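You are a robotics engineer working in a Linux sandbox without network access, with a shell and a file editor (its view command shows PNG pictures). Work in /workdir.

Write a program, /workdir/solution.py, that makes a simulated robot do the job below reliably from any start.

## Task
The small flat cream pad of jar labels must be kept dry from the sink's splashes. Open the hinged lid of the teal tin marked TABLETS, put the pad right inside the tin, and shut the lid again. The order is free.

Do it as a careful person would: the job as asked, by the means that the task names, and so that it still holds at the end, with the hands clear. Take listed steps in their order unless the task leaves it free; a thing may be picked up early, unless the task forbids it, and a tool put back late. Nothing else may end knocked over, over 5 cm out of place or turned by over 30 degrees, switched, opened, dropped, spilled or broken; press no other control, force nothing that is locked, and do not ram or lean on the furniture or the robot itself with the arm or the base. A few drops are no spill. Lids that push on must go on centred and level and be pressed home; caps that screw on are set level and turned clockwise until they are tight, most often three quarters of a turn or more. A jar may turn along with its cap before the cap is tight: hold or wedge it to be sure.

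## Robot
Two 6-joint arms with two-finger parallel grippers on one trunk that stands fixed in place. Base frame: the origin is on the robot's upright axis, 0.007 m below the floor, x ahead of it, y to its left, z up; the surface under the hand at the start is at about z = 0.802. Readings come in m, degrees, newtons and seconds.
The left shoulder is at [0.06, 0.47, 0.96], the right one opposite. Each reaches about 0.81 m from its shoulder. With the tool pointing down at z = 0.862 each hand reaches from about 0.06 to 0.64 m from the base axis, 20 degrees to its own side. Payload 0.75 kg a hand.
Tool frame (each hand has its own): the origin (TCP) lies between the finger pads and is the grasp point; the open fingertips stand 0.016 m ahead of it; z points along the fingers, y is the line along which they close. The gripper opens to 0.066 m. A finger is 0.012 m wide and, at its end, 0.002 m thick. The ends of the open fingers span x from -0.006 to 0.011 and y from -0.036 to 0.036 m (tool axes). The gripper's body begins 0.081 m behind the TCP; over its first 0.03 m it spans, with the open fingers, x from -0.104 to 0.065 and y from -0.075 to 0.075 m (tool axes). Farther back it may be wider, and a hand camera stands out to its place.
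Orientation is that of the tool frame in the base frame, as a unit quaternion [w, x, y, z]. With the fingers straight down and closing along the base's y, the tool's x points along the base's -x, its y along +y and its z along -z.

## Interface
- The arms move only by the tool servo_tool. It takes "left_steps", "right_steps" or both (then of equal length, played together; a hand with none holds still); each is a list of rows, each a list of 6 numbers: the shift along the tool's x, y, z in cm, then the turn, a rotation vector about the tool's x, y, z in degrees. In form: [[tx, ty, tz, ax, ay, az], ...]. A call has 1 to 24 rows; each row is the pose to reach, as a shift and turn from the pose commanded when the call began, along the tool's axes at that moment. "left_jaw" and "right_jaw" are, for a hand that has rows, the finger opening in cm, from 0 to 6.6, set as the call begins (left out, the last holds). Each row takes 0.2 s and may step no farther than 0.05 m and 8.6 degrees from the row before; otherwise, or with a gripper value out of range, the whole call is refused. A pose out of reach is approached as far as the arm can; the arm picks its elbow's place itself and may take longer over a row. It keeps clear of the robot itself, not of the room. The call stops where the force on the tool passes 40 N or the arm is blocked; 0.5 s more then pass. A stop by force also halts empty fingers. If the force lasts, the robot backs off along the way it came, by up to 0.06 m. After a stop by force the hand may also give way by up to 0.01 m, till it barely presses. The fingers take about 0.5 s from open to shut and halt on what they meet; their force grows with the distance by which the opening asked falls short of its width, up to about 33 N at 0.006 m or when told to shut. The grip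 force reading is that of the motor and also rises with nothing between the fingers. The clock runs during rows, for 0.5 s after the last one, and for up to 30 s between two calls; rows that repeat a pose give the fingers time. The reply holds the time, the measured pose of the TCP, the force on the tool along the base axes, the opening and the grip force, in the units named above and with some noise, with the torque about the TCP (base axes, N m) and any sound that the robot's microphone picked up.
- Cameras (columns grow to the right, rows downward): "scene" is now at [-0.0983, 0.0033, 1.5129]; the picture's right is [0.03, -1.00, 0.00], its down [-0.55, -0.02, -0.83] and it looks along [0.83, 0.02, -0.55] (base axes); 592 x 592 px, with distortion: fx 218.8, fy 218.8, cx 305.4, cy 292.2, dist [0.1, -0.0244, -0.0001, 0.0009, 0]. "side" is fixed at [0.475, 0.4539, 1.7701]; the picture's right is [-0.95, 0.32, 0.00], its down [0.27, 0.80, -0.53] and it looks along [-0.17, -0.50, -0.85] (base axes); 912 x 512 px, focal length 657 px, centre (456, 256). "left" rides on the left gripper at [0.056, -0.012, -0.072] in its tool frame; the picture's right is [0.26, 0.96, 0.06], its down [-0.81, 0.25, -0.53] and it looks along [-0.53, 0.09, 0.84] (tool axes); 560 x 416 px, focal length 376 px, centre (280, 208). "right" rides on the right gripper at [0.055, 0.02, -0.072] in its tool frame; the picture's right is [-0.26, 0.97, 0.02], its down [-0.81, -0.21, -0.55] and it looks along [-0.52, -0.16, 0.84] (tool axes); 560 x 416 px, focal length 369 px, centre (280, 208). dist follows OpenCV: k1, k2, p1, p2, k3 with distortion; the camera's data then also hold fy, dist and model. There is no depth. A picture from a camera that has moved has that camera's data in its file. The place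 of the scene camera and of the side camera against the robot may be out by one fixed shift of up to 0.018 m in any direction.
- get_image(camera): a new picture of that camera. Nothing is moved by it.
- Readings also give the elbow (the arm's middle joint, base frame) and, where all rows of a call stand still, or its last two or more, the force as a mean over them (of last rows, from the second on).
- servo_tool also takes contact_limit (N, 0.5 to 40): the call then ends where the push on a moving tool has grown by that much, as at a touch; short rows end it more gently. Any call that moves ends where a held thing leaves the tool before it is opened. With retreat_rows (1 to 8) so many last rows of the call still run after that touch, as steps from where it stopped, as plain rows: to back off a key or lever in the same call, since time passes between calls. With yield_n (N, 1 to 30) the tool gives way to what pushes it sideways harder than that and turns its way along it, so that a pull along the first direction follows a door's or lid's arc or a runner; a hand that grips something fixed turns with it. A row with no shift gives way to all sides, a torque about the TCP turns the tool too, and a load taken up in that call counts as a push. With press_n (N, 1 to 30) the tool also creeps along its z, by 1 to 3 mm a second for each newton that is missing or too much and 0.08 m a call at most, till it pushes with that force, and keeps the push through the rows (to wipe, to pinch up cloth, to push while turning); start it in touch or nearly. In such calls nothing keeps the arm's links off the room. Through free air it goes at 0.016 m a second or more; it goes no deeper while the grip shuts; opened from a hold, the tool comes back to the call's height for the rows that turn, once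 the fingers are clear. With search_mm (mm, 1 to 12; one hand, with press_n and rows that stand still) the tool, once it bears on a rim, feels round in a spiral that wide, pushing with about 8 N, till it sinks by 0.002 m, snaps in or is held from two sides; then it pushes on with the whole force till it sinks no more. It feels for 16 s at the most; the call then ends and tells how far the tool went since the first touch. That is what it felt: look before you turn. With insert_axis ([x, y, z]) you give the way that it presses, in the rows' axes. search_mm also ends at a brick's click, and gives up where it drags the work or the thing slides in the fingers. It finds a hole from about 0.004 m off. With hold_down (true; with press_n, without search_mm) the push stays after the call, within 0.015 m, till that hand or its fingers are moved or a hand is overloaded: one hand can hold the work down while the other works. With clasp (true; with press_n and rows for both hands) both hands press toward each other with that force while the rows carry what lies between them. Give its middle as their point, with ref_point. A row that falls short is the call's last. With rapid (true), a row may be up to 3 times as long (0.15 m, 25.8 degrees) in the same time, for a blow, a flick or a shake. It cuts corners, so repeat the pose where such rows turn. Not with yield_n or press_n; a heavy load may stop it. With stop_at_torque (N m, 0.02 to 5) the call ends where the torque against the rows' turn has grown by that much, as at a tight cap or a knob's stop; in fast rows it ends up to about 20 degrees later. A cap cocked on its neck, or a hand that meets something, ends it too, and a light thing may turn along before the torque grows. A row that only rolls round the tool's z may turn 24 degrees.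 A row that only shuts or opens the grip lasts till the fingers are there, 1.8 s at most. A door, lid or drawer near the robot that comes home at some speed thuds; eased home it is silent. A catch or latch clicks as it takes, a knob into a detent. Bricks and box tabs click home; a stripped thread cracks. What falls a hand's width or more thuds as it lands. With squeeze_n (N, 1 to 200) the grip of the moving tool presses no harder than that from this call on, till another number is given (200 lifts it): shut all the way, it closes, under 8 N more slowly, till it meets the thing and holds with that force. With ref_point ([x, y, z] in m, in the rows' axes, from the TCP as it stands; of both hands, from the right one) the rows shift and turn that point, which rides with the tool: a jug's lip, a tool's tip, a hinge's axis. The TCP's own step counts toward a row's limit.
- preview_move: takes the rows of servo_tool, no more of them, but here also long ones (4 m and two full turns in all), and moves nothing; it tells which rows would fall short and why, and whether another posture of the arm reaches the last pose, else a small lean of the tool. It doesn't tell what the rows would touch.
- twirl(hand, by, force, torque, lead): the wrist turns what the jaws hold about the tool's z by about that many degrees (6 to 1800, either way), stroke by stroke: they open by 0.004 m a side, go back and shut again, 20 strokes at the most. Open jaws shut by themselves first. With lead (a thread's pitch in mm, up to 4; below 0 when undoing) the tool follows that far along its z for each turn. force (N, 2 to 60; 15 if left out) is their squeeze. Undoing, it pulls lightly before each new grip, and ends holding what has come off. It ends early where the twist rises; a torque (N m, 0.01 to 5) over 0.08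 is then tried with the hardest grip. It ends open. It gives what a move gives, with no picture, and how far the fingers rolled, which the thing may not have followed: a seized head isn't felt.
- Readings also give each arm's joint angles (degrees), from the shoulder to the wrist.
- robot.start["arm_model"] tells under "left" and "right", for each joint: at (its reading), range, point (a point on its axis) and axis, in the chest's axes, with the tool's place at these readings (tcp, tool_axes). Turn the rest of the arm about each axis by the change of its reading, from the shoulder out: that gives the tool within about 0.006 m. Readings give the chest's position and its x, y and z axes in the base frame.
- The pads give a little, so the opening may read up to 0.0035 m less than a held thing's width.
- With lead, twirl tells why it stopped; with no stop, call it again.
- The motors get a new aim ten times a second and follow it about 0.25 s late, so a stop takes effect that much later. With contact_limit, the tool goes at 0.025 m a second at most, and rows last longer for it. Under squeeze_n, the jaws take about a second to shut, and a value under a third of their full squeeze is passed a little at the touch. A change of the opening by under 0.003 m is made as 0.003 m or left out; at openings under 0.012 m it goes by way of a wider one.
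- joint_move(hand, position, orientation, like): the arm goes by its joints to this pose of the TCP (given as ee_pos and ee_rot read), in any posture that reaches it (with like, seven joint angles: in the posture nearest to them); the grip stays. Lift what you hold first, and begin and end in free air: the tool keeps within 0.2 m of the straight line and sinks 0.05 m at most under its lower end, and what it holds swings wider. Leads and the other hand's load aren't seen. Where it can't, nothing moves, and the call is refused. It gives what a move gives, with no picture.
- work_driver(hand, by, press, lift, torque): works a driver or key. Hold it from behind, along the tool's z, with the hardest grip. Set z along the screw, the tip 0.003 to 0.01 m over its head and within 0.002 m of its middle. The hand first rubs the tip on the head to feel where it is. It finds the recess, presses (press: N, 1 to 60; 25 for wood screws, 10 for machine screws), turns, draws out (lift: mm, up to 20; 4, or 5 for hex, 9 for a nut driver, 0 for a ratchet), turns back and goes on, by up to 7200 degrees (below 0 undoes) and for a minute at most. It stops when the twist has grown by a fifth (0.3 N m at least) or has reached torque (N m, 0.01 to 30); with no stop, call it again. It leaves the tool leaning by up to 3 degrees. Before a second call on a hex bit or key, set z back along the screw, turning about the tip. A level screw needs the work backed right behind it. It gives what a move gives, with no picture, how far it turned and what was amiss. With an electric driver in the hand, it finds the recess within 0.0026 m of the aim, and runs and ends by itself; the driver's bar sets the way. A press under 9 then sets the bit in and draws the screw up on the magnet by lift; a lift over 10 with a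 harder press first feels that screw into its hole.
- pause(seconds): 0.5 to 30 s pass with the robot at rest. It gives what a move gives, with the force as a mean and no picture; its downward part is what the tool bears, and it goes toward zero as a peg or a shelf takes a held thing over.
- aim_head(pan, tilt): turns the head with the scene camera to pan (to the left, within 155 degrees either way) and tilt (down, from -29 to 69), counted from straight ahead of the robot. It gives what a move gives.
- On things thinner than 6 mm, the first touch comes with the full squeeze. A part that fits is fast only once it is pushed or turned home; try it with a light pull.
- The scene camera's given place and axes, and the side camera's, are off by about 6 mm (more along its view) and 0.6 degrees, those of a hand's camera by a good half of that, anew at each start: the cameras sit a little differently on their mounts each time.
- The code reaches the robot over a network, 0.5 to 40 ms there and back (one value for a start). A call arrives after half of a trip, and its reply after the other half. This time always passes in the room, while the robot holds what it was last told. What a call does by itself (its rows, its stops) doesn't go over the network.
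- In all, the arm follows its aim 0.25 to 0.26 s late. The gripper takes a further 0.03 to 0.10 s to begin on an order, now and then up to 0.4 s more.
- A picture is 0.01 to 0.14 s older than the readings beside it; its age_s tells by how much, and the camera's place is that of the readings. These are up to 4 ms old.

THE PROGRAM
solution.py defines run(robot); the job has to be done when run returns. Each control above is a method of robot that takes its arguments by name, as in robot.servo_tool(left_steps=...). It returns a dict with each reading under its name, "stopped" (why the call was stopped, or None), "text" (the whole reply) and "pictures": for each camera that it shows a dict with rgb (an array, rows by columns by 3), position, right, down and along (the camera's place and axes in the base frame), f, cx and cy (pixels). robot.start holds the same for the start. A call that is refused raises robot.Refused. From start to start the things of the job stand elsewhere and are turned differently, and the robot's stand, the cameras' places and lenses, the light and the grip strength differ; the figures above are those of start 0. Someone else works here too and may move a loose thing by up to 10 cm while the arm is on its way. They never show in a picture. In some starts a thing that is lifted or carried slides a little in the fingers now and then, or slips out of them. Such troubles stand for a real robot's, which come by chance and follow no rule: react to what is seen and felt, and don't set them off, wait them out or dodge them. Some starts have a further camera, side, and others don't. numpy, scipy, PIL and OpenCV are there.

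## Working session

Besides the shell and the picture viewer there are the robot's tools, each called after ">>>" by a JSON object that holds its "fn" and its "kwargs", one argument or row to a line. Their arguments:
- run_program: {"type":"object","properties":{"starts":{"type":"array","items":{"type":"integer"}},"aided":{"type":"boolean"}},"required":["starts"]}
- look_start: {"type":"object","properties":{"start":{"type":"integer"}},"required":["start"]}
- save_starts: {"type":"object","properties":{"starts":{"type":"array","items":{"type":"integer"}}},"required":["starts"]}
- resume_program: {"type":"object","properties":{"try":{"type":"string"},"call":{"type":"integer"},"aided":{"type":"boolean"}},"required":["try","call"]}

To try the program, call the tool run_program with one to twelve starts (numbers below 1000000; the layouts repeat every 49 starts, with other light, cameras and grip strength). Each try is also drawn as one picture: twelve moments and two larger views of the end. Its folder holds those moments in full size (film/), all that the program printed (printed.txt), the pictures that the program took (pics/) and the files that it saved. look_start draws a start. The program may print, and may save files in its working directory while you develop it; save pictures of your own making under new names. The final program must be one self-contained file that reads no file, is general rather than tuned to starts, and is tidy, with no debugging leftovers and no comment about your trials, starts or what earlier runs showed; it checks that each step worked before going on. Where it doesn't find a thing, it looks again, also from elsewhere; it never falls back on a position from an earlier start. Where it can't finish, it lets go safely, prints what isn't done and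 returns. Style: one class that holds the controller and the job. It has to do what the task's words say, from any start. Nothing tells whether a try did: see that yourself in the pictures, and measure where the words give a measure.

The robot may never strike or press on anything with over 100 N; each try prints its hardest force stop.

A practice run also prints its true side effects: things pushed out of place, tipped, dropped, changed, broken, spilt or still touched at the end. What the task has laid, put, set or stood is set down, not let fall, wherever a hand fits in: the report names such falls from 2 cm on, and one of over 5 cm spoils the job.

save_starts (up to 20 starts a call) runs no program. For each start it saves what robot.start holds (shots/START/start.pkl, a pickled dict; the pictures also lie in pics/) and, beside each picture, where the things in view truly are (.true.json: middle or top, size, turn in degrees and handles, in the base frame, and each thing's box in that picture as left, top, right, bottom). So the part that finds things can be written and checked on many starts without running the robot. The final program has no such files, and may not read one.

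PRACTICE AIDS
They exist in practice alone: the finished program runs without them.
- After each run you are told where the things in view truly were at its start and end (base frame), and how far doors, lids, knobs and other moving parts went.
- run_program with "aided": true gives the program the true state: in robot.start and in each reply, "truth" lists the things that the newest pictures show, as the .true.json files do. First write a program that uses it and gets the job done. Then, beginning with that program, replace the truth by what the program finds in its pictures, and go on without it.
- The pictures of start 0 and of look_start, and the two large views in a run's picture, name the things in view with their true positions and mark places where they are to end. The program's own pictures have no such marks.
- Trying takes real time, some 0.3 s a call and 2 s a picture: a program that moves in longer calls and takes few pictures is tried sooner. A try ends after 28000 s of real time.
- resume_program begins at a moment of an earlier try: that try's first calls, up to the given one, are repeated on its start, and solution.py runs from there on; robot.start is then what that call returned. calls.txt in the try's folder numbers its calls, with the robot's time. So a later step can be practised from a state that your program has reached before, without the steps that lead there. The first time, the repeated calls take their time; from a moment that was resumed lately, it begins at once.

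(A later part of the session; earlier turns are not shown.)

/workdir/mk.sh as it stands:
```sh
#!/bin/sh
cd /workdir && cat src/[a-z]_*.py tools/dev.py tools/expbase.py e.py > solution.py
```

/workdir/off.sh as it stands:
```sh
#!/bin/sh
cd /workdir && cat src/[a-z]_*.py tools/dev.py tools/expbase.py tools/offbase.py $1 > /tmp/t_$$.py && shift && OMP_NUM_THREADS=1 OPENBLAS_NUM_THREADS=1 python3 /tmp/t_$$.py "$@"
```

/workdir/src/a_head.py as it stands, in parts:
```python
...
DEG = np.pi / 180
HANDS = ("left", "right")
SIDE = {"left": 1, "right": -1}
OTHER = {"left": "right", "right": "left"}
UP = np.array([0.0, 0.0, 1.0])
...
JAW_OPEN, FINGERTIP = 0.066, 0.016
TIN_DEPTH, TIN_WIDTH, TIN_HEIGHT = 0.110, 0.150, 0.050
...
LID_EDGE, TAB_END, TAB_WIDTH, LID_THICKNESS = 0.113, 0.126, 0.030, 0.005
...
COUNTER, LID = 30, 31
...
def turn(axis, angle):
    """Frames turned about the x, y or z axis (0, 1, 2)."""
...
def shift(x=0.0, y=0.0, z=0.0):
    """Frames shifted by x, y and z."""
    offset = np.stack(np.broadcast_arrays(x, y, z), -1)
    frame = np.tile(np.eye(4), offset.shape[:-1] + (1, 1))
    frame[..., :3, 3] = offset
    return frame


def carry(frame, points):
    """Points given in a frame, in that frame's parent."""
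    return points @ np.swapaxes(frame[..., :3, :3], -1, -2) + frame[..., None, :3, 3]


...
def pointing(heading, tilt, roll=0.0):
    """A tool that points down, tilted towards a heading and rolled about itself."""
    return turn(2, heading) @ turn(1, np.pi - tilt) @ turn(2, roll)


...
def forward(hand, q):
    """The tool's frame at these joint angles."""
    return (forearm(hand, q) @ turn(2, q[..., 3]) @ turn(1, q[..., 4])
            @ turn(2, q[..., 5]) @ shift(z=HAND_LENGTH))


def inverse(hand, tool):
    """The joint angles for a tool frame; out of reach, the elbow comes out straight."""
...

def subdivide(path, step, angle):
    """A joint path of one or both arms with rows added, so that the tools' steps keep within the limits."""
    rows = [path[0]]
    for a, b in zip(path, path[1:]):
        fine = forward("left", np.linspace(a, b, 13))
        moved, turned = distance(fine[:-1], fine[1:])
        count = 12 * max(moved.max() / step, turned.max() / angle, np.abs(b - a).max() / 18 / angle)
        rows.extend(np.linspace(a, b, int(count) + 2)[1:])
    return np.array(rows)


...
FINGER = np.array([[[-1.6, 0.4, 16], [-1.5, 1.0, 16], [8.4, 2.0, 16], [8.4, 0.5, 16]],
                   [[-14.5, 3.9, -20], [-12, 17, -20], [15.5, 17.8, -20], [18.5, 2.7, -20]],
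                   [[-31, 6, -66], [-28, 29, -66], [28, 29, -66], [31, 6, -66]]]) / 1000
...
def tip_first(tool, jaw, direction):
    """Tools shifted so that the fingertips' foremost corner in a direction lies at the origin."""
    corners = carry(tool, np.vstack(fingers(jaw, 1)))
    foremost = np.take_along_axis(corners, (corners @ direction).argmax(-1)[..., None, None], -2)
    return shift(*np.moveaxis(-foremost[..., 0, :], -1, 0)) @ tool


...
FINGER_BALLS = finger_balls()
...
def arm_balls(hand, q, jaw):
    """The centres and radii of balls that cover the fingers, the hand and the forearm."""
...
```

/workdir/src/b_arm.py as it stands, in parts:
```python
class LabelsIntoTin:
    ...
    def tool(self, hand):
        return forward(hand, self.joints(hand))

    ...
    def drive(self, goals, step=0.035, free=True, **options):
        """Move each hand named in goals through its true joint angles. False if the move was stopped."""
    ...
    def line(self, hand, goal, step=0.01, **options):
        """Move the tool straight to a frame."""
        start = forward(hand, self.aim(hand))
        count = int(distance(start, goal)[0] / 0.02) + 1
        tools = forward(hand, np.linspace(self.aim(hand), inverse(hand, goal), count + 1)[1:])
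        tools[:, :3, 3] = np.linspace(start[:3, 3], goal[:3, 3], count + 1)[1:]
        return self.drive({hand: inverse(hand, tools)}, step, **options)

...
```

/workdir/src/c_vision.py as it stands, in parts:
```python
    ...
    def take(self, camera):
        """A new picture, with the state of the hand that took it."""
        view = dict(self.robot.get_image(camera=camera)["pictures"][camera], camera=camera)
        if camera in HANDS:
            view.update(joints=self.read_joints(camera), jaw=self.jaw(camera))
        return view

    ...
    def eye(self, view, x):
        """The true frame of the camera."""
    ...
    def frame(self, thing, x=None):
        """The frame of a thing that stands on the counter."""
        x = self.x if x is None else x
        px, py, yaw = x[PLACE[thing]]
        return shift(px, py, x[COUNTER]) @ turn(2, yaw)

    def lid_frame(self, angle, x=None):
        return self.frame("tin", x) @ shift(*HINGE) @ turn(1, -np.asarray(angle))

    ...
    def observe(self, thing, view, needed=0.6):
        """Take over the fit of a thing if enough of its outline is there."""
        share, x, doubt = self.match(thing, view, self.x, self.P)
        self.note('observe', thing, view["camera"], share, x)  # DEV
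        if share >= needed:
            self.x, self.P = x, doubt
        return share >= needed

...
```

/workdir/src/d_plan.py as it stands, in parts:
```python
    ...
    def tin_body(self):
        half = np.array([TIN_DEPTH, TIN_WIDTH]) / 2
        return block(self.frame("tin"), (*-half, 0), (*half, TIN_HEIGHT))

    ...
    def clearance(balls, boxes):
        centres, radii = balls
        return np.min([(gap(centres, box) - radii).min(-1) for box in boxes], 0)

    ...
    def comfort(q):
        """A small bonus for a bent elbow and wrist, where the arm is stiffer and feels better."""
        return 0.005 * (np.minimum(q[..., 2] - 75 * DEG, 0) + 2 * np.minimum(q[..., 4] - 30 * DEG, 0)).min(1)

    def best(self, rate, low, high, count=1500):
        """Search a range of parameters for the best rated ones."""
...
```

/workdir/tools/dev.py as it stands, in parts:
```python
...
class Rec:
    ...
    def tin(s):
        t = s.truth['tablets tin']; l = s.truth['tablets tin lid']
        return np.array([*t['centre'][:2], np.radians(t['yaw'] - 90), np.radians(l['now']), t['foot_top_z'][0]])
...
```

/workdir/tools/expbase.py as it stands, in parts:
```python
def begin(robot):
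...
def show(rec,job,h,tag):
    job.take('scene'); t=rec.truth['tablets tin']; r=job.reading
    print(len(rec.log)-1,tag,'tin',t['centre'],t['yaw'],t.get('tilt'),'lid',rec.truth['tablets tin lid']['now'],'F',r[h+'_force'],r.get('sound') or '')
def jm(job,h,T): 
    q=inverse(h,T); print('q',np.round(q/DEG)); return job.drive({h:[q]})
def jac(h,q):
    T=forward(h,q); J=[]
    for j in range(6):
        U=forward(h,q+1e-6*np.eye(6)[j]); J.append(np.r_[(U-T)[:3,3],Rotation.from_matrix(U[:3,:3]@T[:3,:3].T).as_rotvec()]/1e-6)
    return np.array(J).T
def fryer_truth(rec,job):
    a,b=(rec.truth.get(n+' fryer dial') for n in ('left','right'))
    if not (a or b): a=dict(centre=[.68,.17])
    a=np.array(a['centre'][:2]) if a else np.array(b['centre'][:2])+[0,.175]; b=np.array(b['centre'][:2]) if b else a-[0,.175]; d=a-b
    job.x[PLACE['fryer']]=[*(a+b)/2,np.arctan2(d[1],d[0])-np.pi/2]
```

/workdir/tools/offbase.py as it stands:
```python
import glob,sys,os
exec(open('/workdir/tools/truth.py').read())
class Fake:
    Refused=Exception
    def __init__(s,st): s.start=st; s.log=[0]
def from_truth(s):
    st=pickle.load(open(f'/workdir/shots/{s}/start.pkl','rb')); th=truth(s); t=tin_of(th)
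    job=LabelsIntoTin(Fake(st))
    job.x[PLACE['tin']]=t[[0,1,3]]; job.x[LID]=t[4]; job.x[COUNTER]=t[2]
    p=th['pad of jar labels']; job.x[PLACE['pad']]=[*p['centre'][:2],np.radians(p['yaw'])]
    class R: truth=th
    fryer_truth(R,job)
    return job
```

>>> {"fn": "run_program", "kwargs": {
  "starts": [13,62,111],
  "aided": true
}}

```text
start 13: the program ran to its end; ended at 189 s after 153 calls; force stops 1, the hardest at 44 N; side effects: none; picture: runs/019_start13/film.png
truly, at the start (base frame, m): tablets tin lid middle [0.416, -0.039, 0.96], turned to -0.0 degrees (shut 0.0, open 100.0); pad of jar labels middle [0.415, 0.239, 0.91], turned 21.0 degrees; tablets tin middle [0.416, -0.04, 0.932], turned 172.0 degrees; right fryer dial middle [0.632, 0.032, 1.154], turned to 0.0 degrees (shut 0.0, open 240.0); left fryer dial middle [0.647, 0.206, 1.154], turned to 0.0 degrees (shut 0.0, open 240.0); washing-up bowl middle [0.495, -0.717, 0.871], turned -95.0 degrees
truly, at the end (base frame, m): tablets tin lid middle [0.418, -0.037, 0.96], turned to -0.0 degrees (shut 0.0, open 100.0); pad of jar labels middle [0.415, 0.239, 0.91], turned 21.0 degrees; tablets tin middle [0.418, -0.038, 0.932], turned 172.0 degrees
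truly, parts that move: tablets tin lid turns from 0 (shut) to 100 (open) degrees: -0 at the start, -0 to -0 on the way, -0 at the end; right fryer dial turns from 0 (shut) to 240 (open) degrees: 0 at the start, 0 to 0 on the way, 0 at the end; left fryer dial turns from 0 (shut) to 240 (open) degrees: 0 at the start, 0 to 0 on the way, 0 at the end; right fryer drawer slides from 0 (shut) to 200 (open) mm: 0 at the start, 0 to 0 on the way, 0 at the end; left fryer drawer slides from 0 (shut) to 200 (open) mm: 0 at the start, 0 to 0 on the way, 0 at the end; dishwasher door turns from 0 (shut) to 88 (open) degrees: -0 at the start, -0 to -0 on the way, -0 at the end
0 fingers/left 0.61 mount [ 1.3 -0.3 -0.6]
0 fingers/right 0.94 mount [-4.1  3.  -0.5]
truth [ 0.416 -0.04 ] [82. -0.] 0.907
q [-43.  20.  91.  -7.  34.  12.]
q [ -6. -17.  86.   0. 111.  -6.]
q [-29.  27.  88. -58.  52.  94.]
STOP 90 stopped in row 3 (left hand): the force on the tool passed its limit at 44 N (the readings are from after the stop); the commanded pose is now the measured one
q [ -6. -17.  86.   0. 111.  -6.]
q [ 46.  26.  73.  18.  43. -28.]
116 pressed tin [0.418, -0.038, 0.932] 172.0 0 lid -0.0 F [4.5, 2.7, 25.6] 
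125 dragged tin [0.418, -0.038, 0.932] 172.0 0 lid -0.0 F [-3.0, -6.5, 22.3] 
138 dragged tin [0.418, -0.038, 0.932] 172.0 0 lid -0.0 F [0.3, 1.6, 22.8] 
q [  6. -17.  86.  -0. 111.   6.]

start 62: the program ran to its end; ended at 189 s after 151 calls; force stops 1, the hardest at 47 N; side effects: none; picture: runs/019_start62/film.png
truly, at the start (base frame, m): tablets tin lid middle [0.416, -0.039, 0.96], turned to -0.0 degrees (shut 0.0, open 100.0); pad of jar labels middle [0.415, 0.239, 0.91], turned 21.0 degrees; tablets tin middle [0.416, -0.04, 0.932], turned 172.0 degrees; right fryer dial middle [0.632, 0.032, 1.154], turned to 0.0 degrees (shut 0.0, open 240.0); left fryer dial middle [0.647, 0.206, 1.154], turned to 0.0 degrees (shut 0.0, open 240.0); washing-up bowl middle [0.495, -0.717, 0.871], turned -95.0 degrees
truly, at the end (base frame, m): tablets tin lid middle [0.418, -0.038, 0.96], turned to -0.0 degrees (shut 0.0, open 100.0); pad of jar labels middle [0.415, 0.239, 0.91], turned 21.0 degrees; tablets tin middle [0.417, -0.039, 0.932], turned 172.0 degrees
truly, parts that move: tablets tin lid turns from 0 (shut) to 100 (open) degrees: -0 at the start, -0 to -0 on the way, -0 at the end; right fryer dial turns from 0 (shut) to 240 (open) degrees: 0 at the start, 0 to 0 on the way, 0 at the end; left fryer dial turns from 0 (shut) to 240 (open) degrees: 0 at the start, 0 to 0 on the way, 0 at the end; right fryer drawer slides from 0 (shut) to 200 (open) mm: 0 at the start, 0 to 0 on the way, 0 at the end; left fryer drawer slides from 0 (shut) to 200 (open) mm: 0 at the start, 0 to 0 on the way, 0 at the end; dishwasher door turns from 0 (shut) to 88 (open) degrees: -0 at the start, -0 to -0 on the way, -0 at the end
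0 fingers/left 0.67 mount [-2.  -1.  -5.7]
0 fingers/right 1.00 mount [-1.5  1.6 -8.7]
truth [ 0.416 -0.04 ] [82. -0.] 0.907
q [-43.  20.  91.  -7.  34.  12.]
q [ -6. -17.  86.   0. 111.  -6.]
q [-29.  27.  88. -58.  52.  94.]
STOP 86 stopped in row 3 (left hand): the force on the tool passed its limit at 47 N (the readings are from after the stop); the commanded pose is now the measured one
q [ -6. -17.  86.   0. 111.  -6.]
q [ 46.  26.  73.  18.  43. -28.]
114 pressed tin [0.417, -0.039, 0.932] 172.0 0 lid -0.0 F [4.6, 2.2, 27.0] 
123 dragged tin [0.417, -0.039, 0.932] 172.0 0 lid -0.0 F [-4.7, -7.9, 23.8] 
136 dragged tin [0.417, -0.039, 0.932] 172.0 0 lid -0.0 F [-2.3, -0.3, 23.7] 
q [  6. -17.  86.  -0. 111.   6.]

start 111: the program ran to its end; ended at 193 s after 152 calls; force stops 1, the hardest at 48 N; side effects: none; picture: runs/019_start111/film.png
truly, at the start (base frame, m): tablets tin lid middle [0.416, -0.039, 0.96], turned to -0.0 degrees (shut 0.0, open 100.0); pad of jar labels middle [0.415, 0.239, 0.91], turned 21.0 degrees; tablets tin middle [0.416, -0.04, 0.932], turned 172.0 degrees; right fryer dial middle [0.632, 0.032, 1.154], turned to 0.0 degrees (shut 0.0, open 240.0)
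truly, at the end (base frame, m): tablets tin lid middle [0.419, -0.036, 0.96], turned to -0.0 degrees (shut 0.0, open 100.0); pad of jar labels middle [0.415, 0.239, 0.91], turned 21.0 degrees; tablets tin middle [0.418, -0.037, 0.932], turned 172.0 degrees
truly, parts that move: tablets tin lid turns from 0 (shut) to 100 (open) degrees: -0 at the start, -0 to -0 on the way, -0 at the end; right fryer dial turns from 0 (shut) to 240 (open) degrees: 0 at the start, 0 to 0 on the way, 0 at the end; right fryer drawer slides from 0 (shut) to 200 (open) mm: 0 at the start, 0 to 0 on the way, 0 at the end; left fryer drawer slides from 0 (shut) to 200 (open) mm: 0 at the start, 0 to 0 on the way, 0 at the end; left fryer dial turns from 0 (shut) to 240 (open) degrees: 0 at the start, 0 to 0 on the way, 0 at the end; dishwasher door turns from 0 (shut) to 88 (open) degrees: -0 at the start, -0 to -0 on the way, -0 at the end
0 fingers/left 0.63 mount [ 2.7 -0.8 -1.3]
0 fingers/right 0.89 mount [-4.5  3.7 -5.8]
truth [ 0.416 -0.04 ] [82. -0.] 0.907
q [-43.  20.  91.  -7.  34.  12.]
q [ -6. -17.  86.   0. 111.  -6.]
q [-29.  27.  88. -58.  52.  94.]
STOP 87 stopped in row 3 (left hand): the force on the tool passed its limit at 48 N (the readings are from after the stop); the commanded pose is now the measured one
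q [ -6. -17.  86.   0. 111.  -6.]
q [ 46.  26.  73.  18.  43. -28.]
115 pressed tin [0.418, -0.037, 0.932] 172.0 0 lid -0.0 F [5.1, 4.9, 27.0] 
124 dragged tin [0.418, -0.037, 0.932] 172.0 0 lid -0.0 F [-2.3, -5.6, 22.9] 
137 dragged tin [0.418, -0.037, 0.932] 172.0 0 lid -0.0 F [-6.1, -4.9, 20.5] 
q [  6. -17.  86.  -0. 111.   6.]
```

```bash
cd /workdir && cat > /tmp/k3.py <<'EOF'
D=pickle.load(open('/workdir/runs/019_start13/D.pkl','rb'))
last=None
for i,(tag,h,c,q,w) in enumerate(D):
    if tag[0]!=last: C0=forward(h,c)[:3,3]; Q0=forward(h,q)[:3,3]; R=turn(2,q[0])[:3,:3]; last=tag[0]
    if tag[0]==1 and i%2: continue
    if tag[0]==2 and i%2: continue
    print(tag[0],tag[1],((forward(h,c)[:3,3]-C0)@R*1e3).round(0),((forward(h,q)[:3,3]-Q0)@R*1e3).round(1),(w[:3]@R).round(0),((c-q)/DEG).round(1))
EOF
./off.sh /tmp/k3.py | tr -s ' '
```

```text
0 z [0. 0. 0.] [0. 0. 0.] [ 2. -0. 7.] [-0.1 0.3 0.5 -0.3 -0.1 0.2]
0 z [-0. -0. -4.] [ 0.5 -0.9 -4.9] [3. 1. 7.] [-0.1 0.1 0.4 -0.2 0.2 0.1]
0 z [ 0. -0. -7.] [-0.5 -0.8 -8. ] [2. 0. 7.] [-0. 0.3 0.3 -0.4 0.1 0.4]
0 z [ -0. 0. -10.] [ -0.8 -1. -11.4] [1. 1. 6.] [-0. 0.2 0.3 -0.4 -0.1 0.6]
0 z [ -0. 0. -13.] [ -0.3 -1. -13.7] [1. 0. 7.] [-0. 0.3 0.3 -0.5 0.1 0.5]
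0 z [ -0. 0. -16.] [ 0.3 -1.2 -16.4] [2. 1. 7.] [ 0. 0.2 0.6 -0.7 -0.2 0.7]
0 z [ -0. 0. -19.] [ 0.8 -1. -18.3] [ 2. -0. 8.] [ 0. 0.3 0.6 -0.6 -0.1 0.6]
0 z [ -0. 0. -22.] [ 1. -1. -18.5] [ 2. 2. 15.] [-0. 0.6 0.7 -0.5 -0.3 0.3]
0 z [ -0. 0. -25.] [ 1.1 -0.9 -18.5] [-2. 2. 18.] [-0. 0.9 0.7 -0.6 -0.5 0.6]
0 z [ 0. 0. -28.] [ 1.3 -0.8 -18.6] [-5. 1. 19.] [-0. 1.3 0.6 -0.5 -0.2 0.4]
0 z [ -0. 0. -31.] [ 2.4 -0.9 -18.4] [-7. 1. 18.] [-0.1 1.5 0.9 -0.5 -0.5 0.6]
0 z [ -0. 0. -34.] [ 2.5 -0.8 -18.6] [-8. 2. 25.] [-0.1 1.8 0.8 -0.5 -0.5 0.6]
0 z [ -0. 0. -37.] [ 3.4 -0.8 -18.6] [-11. 3. 27.] [-0.1 2.1 0.9 -0.5 -0.4 0.5]
0 t [ 0. 3. -37.] [ 3.3 -0.8 -18.6] [-12. 0. 26.] [ 0.3 2.1 0.8 -0.4 -0.3 0.6]
0 t [ 0. 6. -37.] [ 3.4 -0.7 -18.5] [-14. -1. 22.] [ 0.6 2.2 0.8 -0.4 -0.2 0.9]
0 t [ 0. 9. -37.] [ 3.4 -0.6 -18.5] [-13. -3. 21.] [ 1. 2.2 0.8 -0.3 -0.1 0.9]
0 t [ 0. 12. -37.] [ 3.4 -0.5 -18.5] [-14. -6. 19.] [ 1.3 2.2 0.7 -0.3 0.1 1.1]
0 t [ 0. 16. -37.] [ 3.4 -0.3 -18.6] [-15. -8. 19.] [ 1.7 2.2 0.7 -0.1 0.1 1.1]
0 t [ 0. 20. -37.] [ 3.4 -0.1 -18.7] [-19. -10. 18.] [2.1 2.2 0.6 0.3 0.2 1. ]
0 t [ 0. 25. -37.] [ 3.4 0.6 -18.7] [-16. -13. 17.] [2.5 2.2 0.5 0.8 0.3 0.6]
0 t [ 0. 30. -37.] [ 3.6 2.3 -18.5] [-17. -14. 16.] [2.9 2.2 0.4 0.9 0.5 0.9]
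0 t [ 0. 25. -37.] [ 3.7 2.6 -18.6] [-11. -10. 17.] [2.2 2.1 0.7 1.1 0. 0.6]
0 t [ 0. 20. -37.] [ 3.9 2.4 -18.6] [-14. -6. 20.] [1.7 2.1 0.7 1. 0. 0.3]
0 t [ 0. 15. -37.] [ 4.2 2.1 -18.6] [-16. -4. 22.] [1.3 2.1 0.8 0.3 0.1 0.7]
0 t [ 0. 10. -37.] [ 4.2 1.7 -18.7] [-13. -1. 24.] [0.7 2. 0.8 0.2 0.1 0.5]
0 t [ 0. 5. -37.] [ 4.4 1.5 -18.7] [-12. 2. 26.] [ 0.3 2. 0.9 -0.4 0. 0.7]
0 t [ -0. 0. -37.] [ 4.4 1.2 -18.6] [-14. 4. 26.] [-0.3 2. 0.9 -0.5 -0. 0.4]
0 t [ -0. -5. -37.] [ 4.7 1.1 -18.7] [-12. 6. 26.] [-0.8 2. 0.9 -0.7 -0.1 0.2]
0 t [ -0. -10. -37.] [ 4.8 0.9 -18.6] [-14. 9. 23.] [-1.3 2. 0.9 -0.8 -0.1 -0. ]
0 t [ -0. -15. -37.] [ 4.9 0.6 -18.6] [-18. 12. 23.] [-1.8 2.1 0.9 -1.1 -0.1 0. ]
0 t [ -0. -20. -37.] [ 5. 0.3 -18.5] [-20. 15. 22.] [-2.3 2.1 0.8 -1.3 -0. -0.1]
0 t [ -0. -25. -37.] [ 5.7 -1.6 -18. ] [-15. 16. 21.] [-2.7 2.1 0.8 -1.5 0.1 -0.1]
0 t [ -0. -30. -37.] [ 6.5 -7.3 -18.2] [-15. 15. 19.] [-2.6 2. 0.8 -1.6 0.3 0.2]
0 t [ -0. -20. -37.] [ 6.6 -8.3 -18.2] [-15. 8. 15.] [-1.3 1.9 1. -1.8 0.4 0.8]
0 t [ -0. -10. -37.] [ 6.4 -7.8 -18.3] [-11. 3. 16.] [-0.3 1.9 1. -1.1 0.5 0.9]
0 r [ -2. -10. -37.] [ 6.5 -7.8 -18.3] [ 4. 4. 20.] [-0.3 1.5 1.5 -1.3 0.3 1.1]
0 r [ -4. -10. -37.] [ 6.6 -7.8 -18.4] [ 9. 4. 20.] [-0.3 1.2 1.9 -1.3 0.3 1. ]
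0 r [ -6. -10. -37.] [ 6.3 -7.9 -18.4] [15. 4. 18.] [-0.3 1.1 1.9 -1. 1. 0.8]
0 r [ -8. -10. -37.] [ 6.1 -7.9 -18.3] [23. 3. 18.] [-0.3 0.9 2.1 -0.7 1.3 0.6]
0 r [ -6. -10. -37.] [ 6.1 -7.9 -18.3] [11. 4. 14.] [-0.3 1.2 1.6 -0.7 1.5 0.5]
0 r [ -4. -10. -37.] [ 6.1 -7.9 -18.3] [ 3. 4. 13.] [-0.3 1.5 1.1 -0.6 1.7 0.5]
0 r [ -2. -10. -37.] [ 6.2 -7.9 -18.3] [-6. 3. 12.] [-0.3 1.8 0.8 -0.5 1.5 0.3]
0 r [ -0. -10. -37.] [ 6.4 -7.7 -18.4] [-11. 3. 13.] [-0.4 2. 0.6 -0.4 1.2 0.1]
0 r [ 2. -10. -37.] [ 6.6 -7.8 -18.4] [-18. 4. 15.] [-0.3 2.2 0.5 -0.6 0.9 0.2]
0 r [ 4. -10. -37.] [ 6.8 -7.7 -18.5] [-22. 4. 16.] [-0.3 2.4 0.3 -0.8 0.6 0.5]
0 r [ 6. -10. -37.] [ 7.2 -7.6 -18.6] [-30. 4. 18.] [-0.3 2.6 0. -0.9 0.4 0.6]
1 z [0. 0. 0.] [0. 0. 0.] [2. 0. 7.] [ 0.1 0.1 0.6 -0.3 -0.2 0.1]
1 z [-0. -0. -7.] [ 0.2 0.3 -8. ] [3. 0. 6.] [ 0.1 0. 0.6 -0.3 -0.2 0. ]
1 z [ -0. -0. -13.] [ 0.1 0.4 -13.5] [ 3. -0. 7.] [ 0.1 0.1 0.5 -0.1 -0.1 -0.1]
1 z [ -0. -0. -19.] [ 0. 0.4 -19.2] [ 3. -1. 5.] [ 0.1 0.1 0.6 -0.2 -0.3 0. ]
1 z [ 0. 0. -25.] [ 0.5 0.6 -20.4] [ 1. 2. 11.] [-0.1 0.6 0.6 0. -0.6 -0. ]
1 z [ 0. 0. -31.] [ 1. 0.5 -20.6] [-5. 4. 16.] [-0.1 1.2 0.7 -0. -0.9 0.2]
1 z [ 0. 0. -37.] [ 2. -0.1 -20.7] [-9. 5. 21.] [-0.2 1.7 0.7 0.4 -1. 0.1]
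1 z [ 0. 0. -43.] [ 2.5 0.1 -21. ] [-13. 6. 26.] [-0.3 2.3 0.9 0.2 -1.5 0.5]
1 t [ -0. 6. -43.] [ 2.4 0.3 -21. ] [-15. 1. 23.] [ 0.5 2.3 0.8 0.6 -0.9 0.5]
1 t [ -0. 12. -43.] [ 2. 0.4 -21. ] [-14. -7. 20.] [ 1.2 2.2 0.8 1.3 -0.6 0.3]
1 t [ -0. 20. -43.] [ 1.8 0.8 -21. ] [ -9. -14. 17.] [ 2.1 2. 0.9 2. -0.6 0.2]
1 t [ -0. 30. -43.] [ 0.7 5.5 -20.9] [ -9. -17. 17.] [ 2.6 1.9 1. 2.1 -0.9 0.2]
1 t [ -0. 20. -43.] [ 1. 5.6 -21.1] [-6. -4. 21.] [ 1.2 1.8 1.1 1.6 -1.8 0. ]
1 t [ -0. 10. -43.] [ 1.4 5.1 -21.3] [-11. 7. 27.] [ 0. 1.9 1. 1. -2.2 0.2]
1 t [ 0. 0. -43.] [ 4.3 4.2 -21.1] [-10. 13. 28.] [-0.8 2.2 0.8 0.9 -1.5 -0. ]
1 t [ 0. -10. -43.] [ 7.1 2.5 -21. ] [-13. 16. 26.] [-1.7 2.3 0.8 0.6 -1.1 -0. ]
1 t [ 11. -2. -16.] [ 8.9 -1. -20.2] [-2. -0. -0.] [0. 0. 0. 0. 0. 0.]
2 z [-0. -0. -4.] [-0.4 -0.1 -3.6] [ 4. -1. 8.] [ 0.1 0.2 0.3 0.3 0.2 -0. ]
2 z [ -0. 0. -10.] [ -0.4 0.4 -10.3] [4. 0. 7.] [ 0.1 0.1 0.5 0.3 -0. -0.1]
2 z [ 0. 0. -16.] [ 0. 0.1 -14.7] [ 4. -0. 7.] [ 0.1 0.2 0.6 0.3 -0.1 -0.1]
2 z [ 0. 0. -22.] [ -0.1 0.1 -21.7] [ 4. -0. 7.] [ 0.1 0.1 0.6 0.4 -0.1 -0.3]
2 z [ -0. -0. -28.] [ 1.4 0.5 -23. ] [ 6. -1. 11.] [ 0.1 0.4 0.8 0.1 0.1 -0.1]
2 z [ -0. 0. -34.] [ 2.5 0.7 -23.3] [ 7. -2. 16.] [ 0.1 0.8 1. 0.1 0.1 -0.4]
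2 z [ 0. -0. -40.] [ 3.8 1.2 -23. ] [ 7. -1. 19.] [ 0.1 1.2 1.4 -0.1 -0. -0.3]
2 z [ -0. -0. -46.] [ 4.3 1.4 -23.4] [ 6. -1. 22.] [ 0.1 1.8 1.4 -0.2 0.1 -0.4]
2 z [ 0. -0. -52.] [ 6.9 1.2 -23.3] [ 5. -1. 21.] [ 0. 2. 1.8 -0. 0.3 -0.4]
2 z [ -0. -0. -58.] [ 8.3 1.1 -23.3] [ 6. -2. 24.] [ 0. 2.5 2. 0. 0.4 -0.6]
2 t [ -0. 3. -61.] [ 8.7 2.9 -23.3] [ 4. -3. 24.] [ 0.2 2.8 1.9 -0.5 0.5 0.1]
2 t [ -0. 9. -61.] [ 8.5 9.7 -23.3] [ 1. -3. 23.] [ 0.1 2.8 1.9 -0.4 0.5 -0.3]
2 t [ -0. 16. -61.] [ 8.7 16.3 -23.2] [ 5. -2. 24.] [ 0.2 2.8 1.8 -0.4 0.7 -0.2]
2 t [ -0. 25. -61.] [ 8.3 25.8 -22.9] [ 0. -3. 23.] [ 0.1 2.9 1.7 -0.3 0.8 -0.1]
2 t [ -0. 25. -61.] [ 8.6 27.6 -22.7] [-2. 1. 22.] [-0.1 2.9 1.7 0. 1. -0.6]
2 t [ -0. 15. -61.] [ 9.4 16.7 -23.1] [ 6. 1. 23.] [-0.1 2.8 1.7 -0.4 1.3 -0.2]
2 t [ -0. 5. -61.] [ 9.7 6.4 -23.3] [ 9. 2. 23.] [-0. 2.7 1.8 -0.6 1.1 0. ]
2 t [ 0. -5. -61.] [ 9.6 -3.4 -23.2] [ 9. 1. 23.] [-0.1 2.8 1.8 -0.4 1.2 -0.2]
2 t [ 0. -15. -61.] [ 9.7 -12.9 -23.6] [ 7. 1. 23.] [-0.2 2.8 1.8 -0.5 1.3 -0.2]
2 t [ 0. -25. -61.] [ 9.2 -23.2 -23.8] [ 7. 0. 24.] [-0.2 2.8 1.7 -0.5 1.2 -0.3]
2 t [ 0. -20. -61.] [ 8.9 -20. -23.8] [ 5. -2. 24.] [ 0.2 2.8 1.7 -1.2 0.9 0.2]
2 r [ -2. -10. -61.] [ 8.9 -9.9 -23.6] [18. -2. 27.] [ 0.1 2.5 2.1 -0.8 1. -0.1]
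2 r [ -6. -10. -61.] [ 5.6 -10.2 -23.7] [18. -3. 27.] [ 0.1 2.5 2.2 -0.6 1.1 -0.3]
2 r [ -6. -10. -61.] [ 3. -9.9 -23.5] [ 2. -2. 24.] [ 0.1 2.9 1.6 -0.7 1.2 -0.1]
2 r [ -2. -10. -61.] [ 4.5 -10.2 -23.3] [-16. -1. 18.] [ 0.1 3.3 1.1 -0.6 1.2 -0.1]
2 r [ 2. -10. -61.] [ 8.1 -9.9 -23.4] [-17. 0. 18.] [ 0.1 3.3 1. -0.7 1.1 0. ]
2 r [ 6. -10. -61.] [ 11.7 -9.8 -23.5] [-18. 0. 18.] [ 0.1 3.3 1. -0.9 1. 0.3]
```

```bash
cd /workdir && cat > e.py <<'EOF'
def run(robot):
    rec,job=begin(robot); fryer_truth(rec,job)
    try:
        def W(h,out=0,z=.035): return job.frame('tin')@shift(SIDE[h]*(.055+out),.035,z)@tip_first(pointing(np.pi*(h=='left')+SIDE[h]*.4,50*DEG,0),0,np.array([-SIDE[h],0,0.]))
        for h in HANDS:
            jm(job,h,W(h,.05,.1)); job.observe('tin',job.take(h),.35); job.line(h,W(h,.03,.04)); job.observe('tin',job.take(h),.35); job.line(h,W(h,.004),jaws={h:0})
        F=job.frame('tin')[:3,:3].T
        def rep(tag):
            print(tag,*[f"{h[0]} {(F@(job.tool(h)-W(h))[:3,3]*1000).round(1)} {(F@job.reading[h+'_force']).round(0)}" for h in HANDS])
        def both(*a): job.drive({h:[inverse(h,W(h,*a))]*3 for h in HANDS},.004,free=False); rep(a)
        for o in (0,-.004,-.008,-.012,-.016): both(o)
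        show(rec,job,'left','clasped')
        for z in (.031,.027,.023,.019,.015,.011): both(-.016,z)
        show(rec,job,'left','down')
        both(.02,.03)
        T=job.frame('tin')@shift(z=.056)@turn(2,-job.x[34])@tip_first(pointing(65*DEG,40*DEG,0),0,-UP)
        job.line('right',W('right',.02,.08)); job.line('right',shift(z=.02)@T); job.line('right',shift(z=-.028)@T,free=False); rep('hold')
        h='left'
        for o in (.004,0,-.004,-.008,-.012,-.016,-.02,-.025,-.03): job.line(h,W(h,o,.02)@np.eye(4),free=False); rep(o)
        show(rec,job,'left','pushed')
    finally: pickle.dump(rec.log,open('log.pkl','wb'))
EOF
./mk.sh
```

```text
(no output)
```

>>> {"fn": "run_program", "kwargs": {
  "starts": [13],
  "aided": true
}}

```text
start 13: the program ran to its end; ended at 56 s after 41 calls; force stops 0; side effects: tablet tin is still touched; tablet tin lid is still touched; picture: runs/020_start13/film.png
truly, at the start (base frame, m): tablets tin lid middle [0.416, -0.039, 0.96], turned to -0.0 degrees (shut 0.0, open 100.0); pad of jar labels middle [0.415, 0.239, 0.91], turned 21.0 degrees; tablets tin middle [0.416, -0.04, 0.932], turned 172.0 degrees; right fryer dial middle [0.632, 0.032, 1.154], turned to 0.0 degrees (shut 0.0, open 240.0); left fryer dial middle [0.647, 0.206, 1.154], turned to 0.0 degrees (shut 0.0, open 240.0); washing-up bowl middle [0.495, -0.717, 0.871], turned -95.0 degrees
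truly, at the end (base frame, m): tablets tin lid middle [0.426, -0.049, 0.96], turned to -0.0 degrees (shut 0.0, open 100.0); pad of jar labels middle [0.415, 0.239, 0.91], turned 21.0 degrees; tablets tin middle [0.426, -0.05, 0.932], turned -180.0 degrees; right fryer drawer middle [0.674, 0.028, 0.984], slid to 0.0 (shut 0.0, open 0.2); right fryer dial middle [0.632, 0.032, 1.154], turned to 0.0 degrees (shut 0.0, open 240.0); left fryer drawer middle [0.689, 0.203, 0.984], slid to 0.0 (shut 0.0, open 0.2); left fryer dial middle [0.647, 0.206, 1.154], turned to 0.0 degrees (shut 0.0, open 240.0); air fryer middle [0.774, 0.108, 1.059], turned -95.0 degrees; dishwasher door middle [0.409, 0.096, 0.501], turned to -0.0 degrees (shut 0.0, open 88.0)
truly, parts that move: tablets tin lid turns from 0 (shut) to 100 (open) degrees: -0 at the start, -0 to -0 on the way, -0 at the end; right fryer dial turns from 0 (shut) to 240 (open) degrees: 0 at the start, 0 to 0 on the way, 0 at the end; left fryer dial turns from 0 (shut) to 240 (open) degrees: 0 at the start, 0 to 0 on the way, 0 at the end; right fryer drawer slides from 0 (shut) to 200 (open) mm: 0 at the start, 0 to 0 on the way, 0 at the end; left fryer drawer slides from 0 (shut) to 200 (open) mm: 0 at the start, 0 to 0 on the way, 0 at the end; dishwasher door turns from 0 (shut) to 88 (open) degrees: -0 at the start, -0 to -0 on the way, -0 at the end
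.]
6 tin/left 0.82 at 0.416 -0.040 82 z0 0.907 lid 0.2 rel [5.8 2.4 4.4] dq [ 0.6 -0.3 -0.1 -1.5  1.1 -2.2]
8 tin/left 0.39 at 0.416 -0.040 83 z0 0.907 lid 0.1 rel [-0.7  0.5  0.1] dq [ 0.6 -0.4 -0.  -1.5  1.2 -2.1]
q [ 40.   3. 111.  42.  24. -53.]
11 tin/right 0.82 at 0.417 -0.040 83 z0 0.907 lid 0.0 rel [11.5 11.3  8.9] dq [-0.9 -1.7  1.   1.5 -1.6  3.7]
13 tin/right 0.41 at 0.416 -0.039 83 z0 0.907 lid 0.0 rel [-2.   5.7 -1.5] dq [-1.4 -1.3  1.1  3.3 -1.7  2.2]
(0,) l [ 2.3 -3.  -1.8] [12.  9.  2.] r [-2.4 -1.6 -2.1] [-5.  1. -5.]
(-0.004,) l [ 3.2 -5.3 -2.6] [18. 12.  2.] r [-1.  -3.7 -3.1] [-23.  10.   3.]
(-0.008,) l [ 3.9 -9.7 -3.4] [23. 12.  2.] r [ 0.1 -6.6 -5.1] [-27.  10.   2.]
(-0.012,) l [  5.2 -14.3  -4.1] [27. 13.  2.] r [ 2.  -9.6 -7. ] [-33.  11.   2.]
(-0.016,) l [  5.8 -19.   -5.6] [31. 12.  2.] r [  2.8 -11.6  -7.5] [-36.  11.   3.]
20 clasped tin [0.417, -0.036, 0.932] 170.0 0 lid -0.0 F [-8.0, 31.9, 2.1] 
(-0.016, 0.031) l [  6.5 -22.4  -5.9] [21. -4. 10.] r [  3.6 -12.7  -7.9] [-22.   2.   8.]
(-0.016, 0.027) l [  7.3 -22.9  -9.3] [21. -5. 10.] r [  4.5 -13.   -8.2] [-24.   1.  11.]
(-0.016, 0.023) l [  8.  -24.1 -13.3] [21. -6.  8.] r [  5.3 -13.4  -8.4] [-24.   2.  13.]
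(-0.016, 0.019) l [  9.  -24.5 -17.4] [22. -5. 10.] r [  5.9 -13.8  -8.6] [-26.   2.  15.]
(-0.016, 0.015) l [  9.3 -24.8 -22.1] [22. -5.  8.] r [  6.2 -14.4  -8.7] [-25.   1.  17.]
(-0.016, 0.011) l [  9.8 -24.9 -26.9] [20. -6.  8.] r [  7.  -14.8  -9.2] [-24.   2.  16.]
27 down tin [0.418, -0.031, 0.936] 167.0 5 lid -0.0 F [8.2, 19.6, 7.7] 
(0.02, 0.03) l [19.8 -0.  -5.6] [-11. -12.  -6.] r [-16.    1.8  -0. ] [18. -8. -4.]
hold l [20.  -0.1 -5.5] [-11. -12.  -5.] r [ 69.2 -42.6  33.1] [ 1. -2. 25.]
0.004 l [ 11.1  -5.4 -15.7] [16. 10.  4.] r [ 69.2 -42.7  33.1] [-1. -3. 25.]
0 l [ 10.6  -8.5 -17.5] [21. 12.  3.] r [ 69.1 -42.8  33.1] [-1. -2. 26.]
-0.004 l [ 10.2 -11.9 -17.8] [24. 12.  2.] r [ 69.1 -42.8  33. ] [-0. -2. 26.]
-0.008 l [  9.5 -14.7 -18.4] [25. 11.  3.] r [ 68.9 -43.1  33. ] [-2. -2. 27.]
-0.012 l [  8.8 -18.2 -19. ] [28. 10.  4.] r [ 68.7 -43.5  33. ] [-2. -3. 25.]
-0.016 l [  7.7 -20.9 -19.3] [30. 11.  4.] r [ 68.3 -44.   33. ] [-2. -2. 27.]
-0.02 l [  4.6 -21.4 -19.5] [29. 10.  3.] r [ 67.2 -46.   33.5] [-2. -3. 26.]
-0.025 l [ -6.7 -15.7 -19.9] [26. 13.  3.] r [ 63.9 -51.7  33.7] [-3. -7. 24.]
-0.03 l [-11.3 -14.5 -21.2] [29. 13.  3.] r [ 63.  -53.   33.5] [-4. -7. 25.]
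41 pushed tin [0.426, -0.05, 0.932] -180.0 0 lid -0.0 F [-8.7, 29.9, 2.9]
```

```bash
cd /workdir && cat > /tmp/k4.py <<'EOF'
for s in (13,62,111):
    D=pickle.load(open(f'/workdir/runs/019_start{s}/D.pkl','rb'))
    X=[];E=[];G=[];W=[]
    for tag,h,c,q,w in D:
        if np.abs(c-q).max()==0: continue
        J=jac(h,q); X.append(J[:3].T@w[:3]); E.append(c-q); G.append(tag[0]); W.append(J[:3].T)
    X,E,G,W=map(np.array,(X,E,G,W))
    for g in range(3):
        i=np.where(G==g)[0]; E[i]-=E[i[:4]].mean(0); X[i]-=X[i[:4]].mean(0)
    print(s,'direct',((X*X).sum(0)/(X*E).sum(0)).round(0),'corr',np.array([np.corrcoef(X[:,j],E[:,j])[0,1] for j in range(6)]).round(2))
    i=np.where(G==2)[0][-30:-11]; tz=W[i][:,:,2]; print('  vertical: e/tau', (E[i].mean(0)/tz.mean(0)).round(3), tz.mean(0).round(3))
    for K3 in (227,300,380):
        f=np.array([np.linalg.solve(w[:3],e[:3]*[158,265,K3]) for w,e in zip(W,E)]); T=np.einsum('nij,nj->ni',W,f)
        print('  ',K3,((T*T).sum(0)/(T*E).sum(0)).round(0),np.array([np.corrcoef(T[:,j],E[:,j])[0,1] for j in range(6)]).round(2),'f on lid',f[i].mean(0).round(1))
EOF
./off.sh /tmp/k4.py
```

```text
13 direct [-196. -212. -371.  -45. -259.   nan] corr [-0.95 -0.85 -0.89 -0.88 -0.58   nan]
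  vertical: e/tau [  -inf -0.084 -0.051 -0.362 -0.166   -inf] [ 0.    -0.565 -0.414  0.038 -0.113  0.   ]
   227 [158. 265. 227.  40. 286.  nan] [1.   1.   1.   0.87 0.55  nan] f on lid [ 11.3  12.7 -22. ]
   300 [158. 265. 300.  46. 231.  nan] [1.   1.   1.   0.87 0.6   nan] f on lid [  7.6   8.1 -22.1]
   380 [158. 265. 380.  52. 234.  nan] [1.   1.   1.   0.87 0.63  nan] f on lid [  3.4   3.1 -22.3]
62 direct [-190. -206. -307.  -42. -327.   nan] corr [-0.97 -0.87 -0.87 -0.9  -0.51   nan]
  vertical: e/tau [  -inf -0.094 -0.062 -0.383 -0.108    inf] [ 0.    -0.566 -0.415  0.039 -0.113  0.   ]
   227 [158. 265. 227.  36. 314.  nan] [1.   1.   1.   0.89 0.61  nan] f on lid [ 11.2  12.9 -24.4]
   300 [158. 265. 300.  41. 292.  nan] [1.   1.   1.   0.89 0.63  nan] f on lid [  6.6   7.3 -24.6]
   380 [158. 265. 380.  48. 321.  nan] [1.   1.   1.   0.89 0.63  nan] f on lid [  1.6   1.3 -24.8]
111 direct [-190. -215. -435.  -34. -308.   nan] corr [-0.95 -0.83 -0.89 -0.91 -0.53   nan]
  vertical: e/tau [  -inf -0.087 -0.044 -0.745 -0.189    inf] [ 0.    -0.565 -0.414  0.039 -0.113  0.   ]
   227 [158. 265. 227.  26. 968.  nan] [1.   1.   1.   0.84 0.49  nan] f on lid [ 13.6  15.4 -22.6]
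   300 [158. 265. 300.  28. 515.  nan] [1.   1.   1.   0.85 0.54  nan] f on lid [ 10.4  11.5 -22.7]
   380 [158. 265. 380.  31. 388.  nan] [1.   1.   1.   0.85 0.58  nan] f on lid [  6.9   7.1 -22.8]/tmp/t_2026.py:770: RuntimeWarning: invalid value encountered in divide
  print(s,'direct',((X*X).sum(0)/(X*E).sum(0)).round(0),'corr',np.array([np.corrcoef(X[:,j],E[:,j])[0,1] for j in range(6)]).round(2))
numpy/lib/_function_base_impl.py:3065: RuntimeWarning: invalid value encountered in divide
  c /= stddev[:, None]
numpy/lib/_function_base_impl.py:3066: RuntimeWarning: invalid value encountered in divide
  c /= stddev[None, :]
/tmp/t_2026.py:771: RuntimeWarning: divide by zero encountered in divide
  i=np.where(G==2)[0][-30:-11]; tz=W[i][:,:,2]; print('  vertical: e/tau', (E[i].mean(0)/tz.mean(0)).round(3), tz.mean(0).round(3))
/tmp/t_2026.py:774: RuntimeWarning: invalid value encountered in divide
  print('  ',K3,((T*T).sum(0)/(T*E).sum(0)).round(0),np.array([np.corrcoef(T[:,j],E[:,j])[0,1] for j in range(6)]).round(2),'f on lid',f[i].mean(0).round(1))
```

```bash
cd /workdir && sed -i 's/^PRY_DEPTH.*\n//; /^PRY_DEPTH/d; s/^JAW_OPEN, FINGERTIP = .*/JOINT_STIFFNESS = np.array([185, 230, 380, 42, 150, 15])\n&/' src/a_head.py && python3 - <<'EOF'
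s=open('/workdir/src/a_head.py').read()
s=s.replace('''def subdivide(''','''def deflection(q, point, force):
    """How far the joints' aim must lead them for a point of the tool to exert a force."""
    places = carry(forward("left", q + 1e-5 * np.eye(7, 6)), point[None])[:, 0]
    return (places[:6] - places[6]) @ force / 1e-5 / JOINT_STIFFNESS


def subdivide(''')
open('/workdir/src/a_head.py','w').write(s)
EOF
cat > src/e_lid.py <<'EOF'
    # ---------------------------------------------------------------- the lid

    def hooking(self, p, angle=0.0, inset=0.0):
        """Tools whose lower finger touches the lid's underside at the tab."""
        flip, heading, slope, roll, reach = np.moveaxis(p, -1, 0)
        flip = np.copysign(1, flip)
        lid = self.lid_frame(angle)
        tip = (shift(reach - inset) @ turn(1, angle)
               @ pointing(np.pi + heading, np.pi / 2 - slope, flip * np.pi / 2 + roll)
               @ shift(*-FINGER[0].mean(0) * [1, 0, 1]))
        mirror = np.stack(np.broadcast_arrays(1, -flip, 1), -1)[..., None, :]
        x, y, z = np.moveaxis(carry(tip, FINGER_BALLS[:, :3] * mirror), -1, 0)
        covered = x < np.where(np.abs(y) < TAB_WIDTH / 2 + 0.002, TAB_END + 0.002, LID_EDGE)
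        drop = np.where(covered & (np.abs(y) < TIN_WIDTH / 2), z, 0).max(-1)
        return lid @ shift(z=0.001 - drop) @ tip @ shift(y=flip * JAW_OPEN / 2)

    def plan_hook(self, hand):
        def rate(p):
            tool = self.hooking(p)
            q = inverse(hand, np.stack([tool @ shift(z=-0.05), shift(z=-0.006) @ tool, self.hooking(p, 15 * DEG)], 1))
            rubbing = self.clearance(arm_balls(hand, q[:, 1], JAW_OPEN), [self.tin_body()])
            lean = np.arccos(np.abs(tool[:, 2, 1]))
            return (np.minimum(self.margin(hand, q, JAW_OPEN), 0.01) + self.comfort(q)
                    + 3 * np.minimum(rubbing - 0.001, 0) - 0.5 * (p[:, 4] - LID_EDGE) - 0.02 * lean ** 2)

        return self.best(rate, [-1, -1.6, 0, -0.6, LID_EDGE + 0.001], [1, 1.6, 0.8, 0.6, LID_EDGE + 0.008], 600)

    def holding(self, p):
        """Tools with one fingertip on the lid by the hinge and the other finger behind the tin."""
        across, heading, tilt, roll, jaw = np.moveaxis(p, -1, 0)
        tool = pointing(heading, tilt, roll)
        ahead = np.copysign(1, tool[..., 0, 1] + tool[..., 2, 1])
        finger = carry(shift(y=jaw / 2), FINGER_BALLS[:, :3])
        front, rear = (carry(tool, finger * np.stack(np.broadcast_arrays(1, side, 1), -1)[..., None, :])
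                       for side in (ahead, -ahead))
        foot, hook = (np.take_along_axis(points, points[..., 2:].argmin(-2)[..., None], -2)[..., 0, :]
                      for points in (front, rear))
        edge = np.where(rear[..., 2] < foot[..., 2:] + 0.001, rear[..., 0], -0.1).max(-1)
        corner = np.stack([edge, (foot + hook)[..., 1] / 2, foot[..., 2]], -1)
        return (self.lid_frame(0) @ shift(0.001, across, LID_THICKNESS) @ shift(*np.moveaxis(-corner, -1, 0))
                @ tool, foot - corner, hook - corner)

    def plan_hold(self, hand, other):
        def rate(p):
            tool, foot, hook = self.holding(p)
            q = inverse(hand, shift(z=np.array([0, 0.05])) @ tool[:, None])
            margin = self.margin(hand, q, 0.03, other=other)
            fit = (np.abs(foot[:, 0] - 0.011) + np.abs(hook[:, 2] + 0.011)
                   + 0.3 * np.abs(hook[:, 0]) + 0.1 * np.abs(hook[:, 1]))
            return np.minimum(margin, 0.012) + 2 * self.comfort(q) - 0.1 * np.abs(p[:, 0]) - fit

        return self.best(rate, [-0.035, -2.4, 0, -np.pi, 0.012], [0.035, 2.4, 1.2, np.pi, 0.04])

EOF
cat > /tmp/o.py <<'EOF'
import time
for s in range(49):
    job=from_truth(s); job.joints=lambda h: inverse(h,shift(.25,.45*SIDE[h],1.16)@pointing(0,0))
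    if job.x[LID]>.02: continue
    res=[];t0=time.time()
    for h in HANDS:
        sc,p=job.plan_hook(h); q=inverse(h,job.hooking(p)); s2,p2=job.plan_hold(OTHER[h],q); res.append((min(sc,s2)+.1*(sc+s2),sc,s2,h,p,p2))
    _,sc,s2,h,p,p2=max(res,key=lambda r:r[0]); T,foot,hook=job.holding(p2)
    print(s,'%4.0f'%((job.x[34]/DEG+180)%360-180),h[0],'%.0f %.0f'%(sc*1e3,s2*1e3),(p[1:4]/DEG).round(),(inverse(h,job.hooking(p))[[2,4]]/DEG).round(),'hold',(p2[[0,4]]*1e3).round(),(p2[1:3]/DEG).round(),(foot[0]*1e3).round(),(hook*1e3).round(),(inverse(OTHER[h],T)[[2,4]]/DEG).round())
print(time.time()-t0)
EOF
./off.sh /tmp/o.py | tr -s ' ' | tr -d '.'
```

```text
1 33 l 7 12 [67 7 1] [68 45] hold [ 0 15] [-18 47] 110 [ -0 -1 -11] [95 39]
2 -71 r 5 11 [-16 25 -1] [80 48] hold [-1 14] [51 50] 110 [ -1 -1 -11] [105 37]
4 167 l 9 4 [-11 7 0] [82 45] hold [14 17] [-89 58] 100 [ -5 3 -11] [56 50]
6 21 l -17 10 [74 6 26] [80 62] hold [-1 14] [22 47] 110 [ -1 2 -11] [76 27]
8 -36 r 3 9 [-71 25 -0] [66 46] hold [ 4 15] [-39 62] 110 [ -0 -3 -11] [69 31]
9 100 l 9 11 [1 8 1] [87 49] hold [-0 14] [-31 51] 110 [ -1 -1 -11] [83 34]
10 94 l 9 10 [14 8 0] [89 46] hold [ 5 14] [-28 51] 110 [ -1 -1 -11] [80 32]
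11 170 l 9 8 [-5 7 -0] [86 60] hold [ 0 17] [-87 57] 110 [ -4 3 -11] [65 47]
12 94 l 9 10 [ 3 7 -0] [96 64] hold [ 3 15] [-36 46] 110 [ -0 1 -11] [71 27]
13 82 l 9 12 [5 7 0] [85 61] hold [-0 15] [18 49] 110 [ -0 2 -11] [82 60]
14 -66 r 4 11 [-44 26 1] [78 33] hold [ 1 15] [ 7 43] 110 [ -1 1 -11] [81 29]
16 126 l 9 7 [ 1 7 -0] [114 43] hold [-2 14] [-63 54] 110 [ -1 1 -11] [59 28]
20 -113 r 8 9 [-55 8 -0] [103 55] hold [-10 14] [45 57] 110 [ -1 1 -11] [75 28]
22 -82 r 4 11 [-18 26 0] [75 35] hold [-1 14] [16 43] 110 [ -1 -0 -11] [94 34]
24 153 l 9 8 [-4 7 -0] [117 51] hold [ 9 15] [-79 55] 110 [ -1 3 -11] [65 32]
25 -137 r 8 11 [-29 8 -1] [86 65] hold [ 1 14] [50 53] 110 [ -1 -0 -11] [84 48]
26 155 l 9 10 [2 7 0] [117 61] hold [ 3 14] [-79 57] 110 [ -1 2 -11] [74 28]
27 -19 r -0 8 [-74 26 -12] [45 65] hold [ 1 15] [-53 59] 110 [ -0 -0 -11] [59 28]
28 71 l 8 11 [30 8 1] [77 49] hold [ 3 14] [-12 43] 110 [ -1 -1 -11] [82 32]
29 -83 r 6 11 [-14 25 0] [89 33] hold [ 2 14] [-7 44] 110 [ -0 -0 -11] [99 48]
31 109 l 9 9 [6 7 0] [120 54] hold [-0 14] [-37 52] 110 [ -1 -1 -11] [66 30]
34 -99 r 5 9 [-16 25 -0] [77 30] hold [-11 16] [33 61] 110 [ -1 4 -11] [74 30]
37 -178 l 9 7 [-12 7 -0] [76 70] hold [-6 15] [-86 58] 110 [ -3 3 -10] [67 58]
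42 -156 r 9 -12 [-3 8 2] [78 46] hold [-33 32] [117 44] 120 [-10 -12 -11] [70 28]
43 -137 r 9 11 [-23 8 -1] [112 58] hold [-2 15] [62 59] 110 [ -0 -1 -11] [80 29]
44 -115 r 6 11 [14 25 3] [87 41] hold [-8 14] [40 59] 110 [ -1 2 -11] [80 36]
46 98 l 9 9 [10 8 -0] [102 51] hold [-0 15] [-44 46] 110 [ -0 2 -11] [69 28]
47 -35 r 4 10 [-59 25 1] [76 59] hold [ 7 15] [-45 58] 110 [ -0 -1 -11] [74 30]
48 -162 r 9 11 [21 8 1] [77 43] hold [ 1 14] [78 63] 110 [ -1 -1 -11] [99 55]
14203510284423828
```

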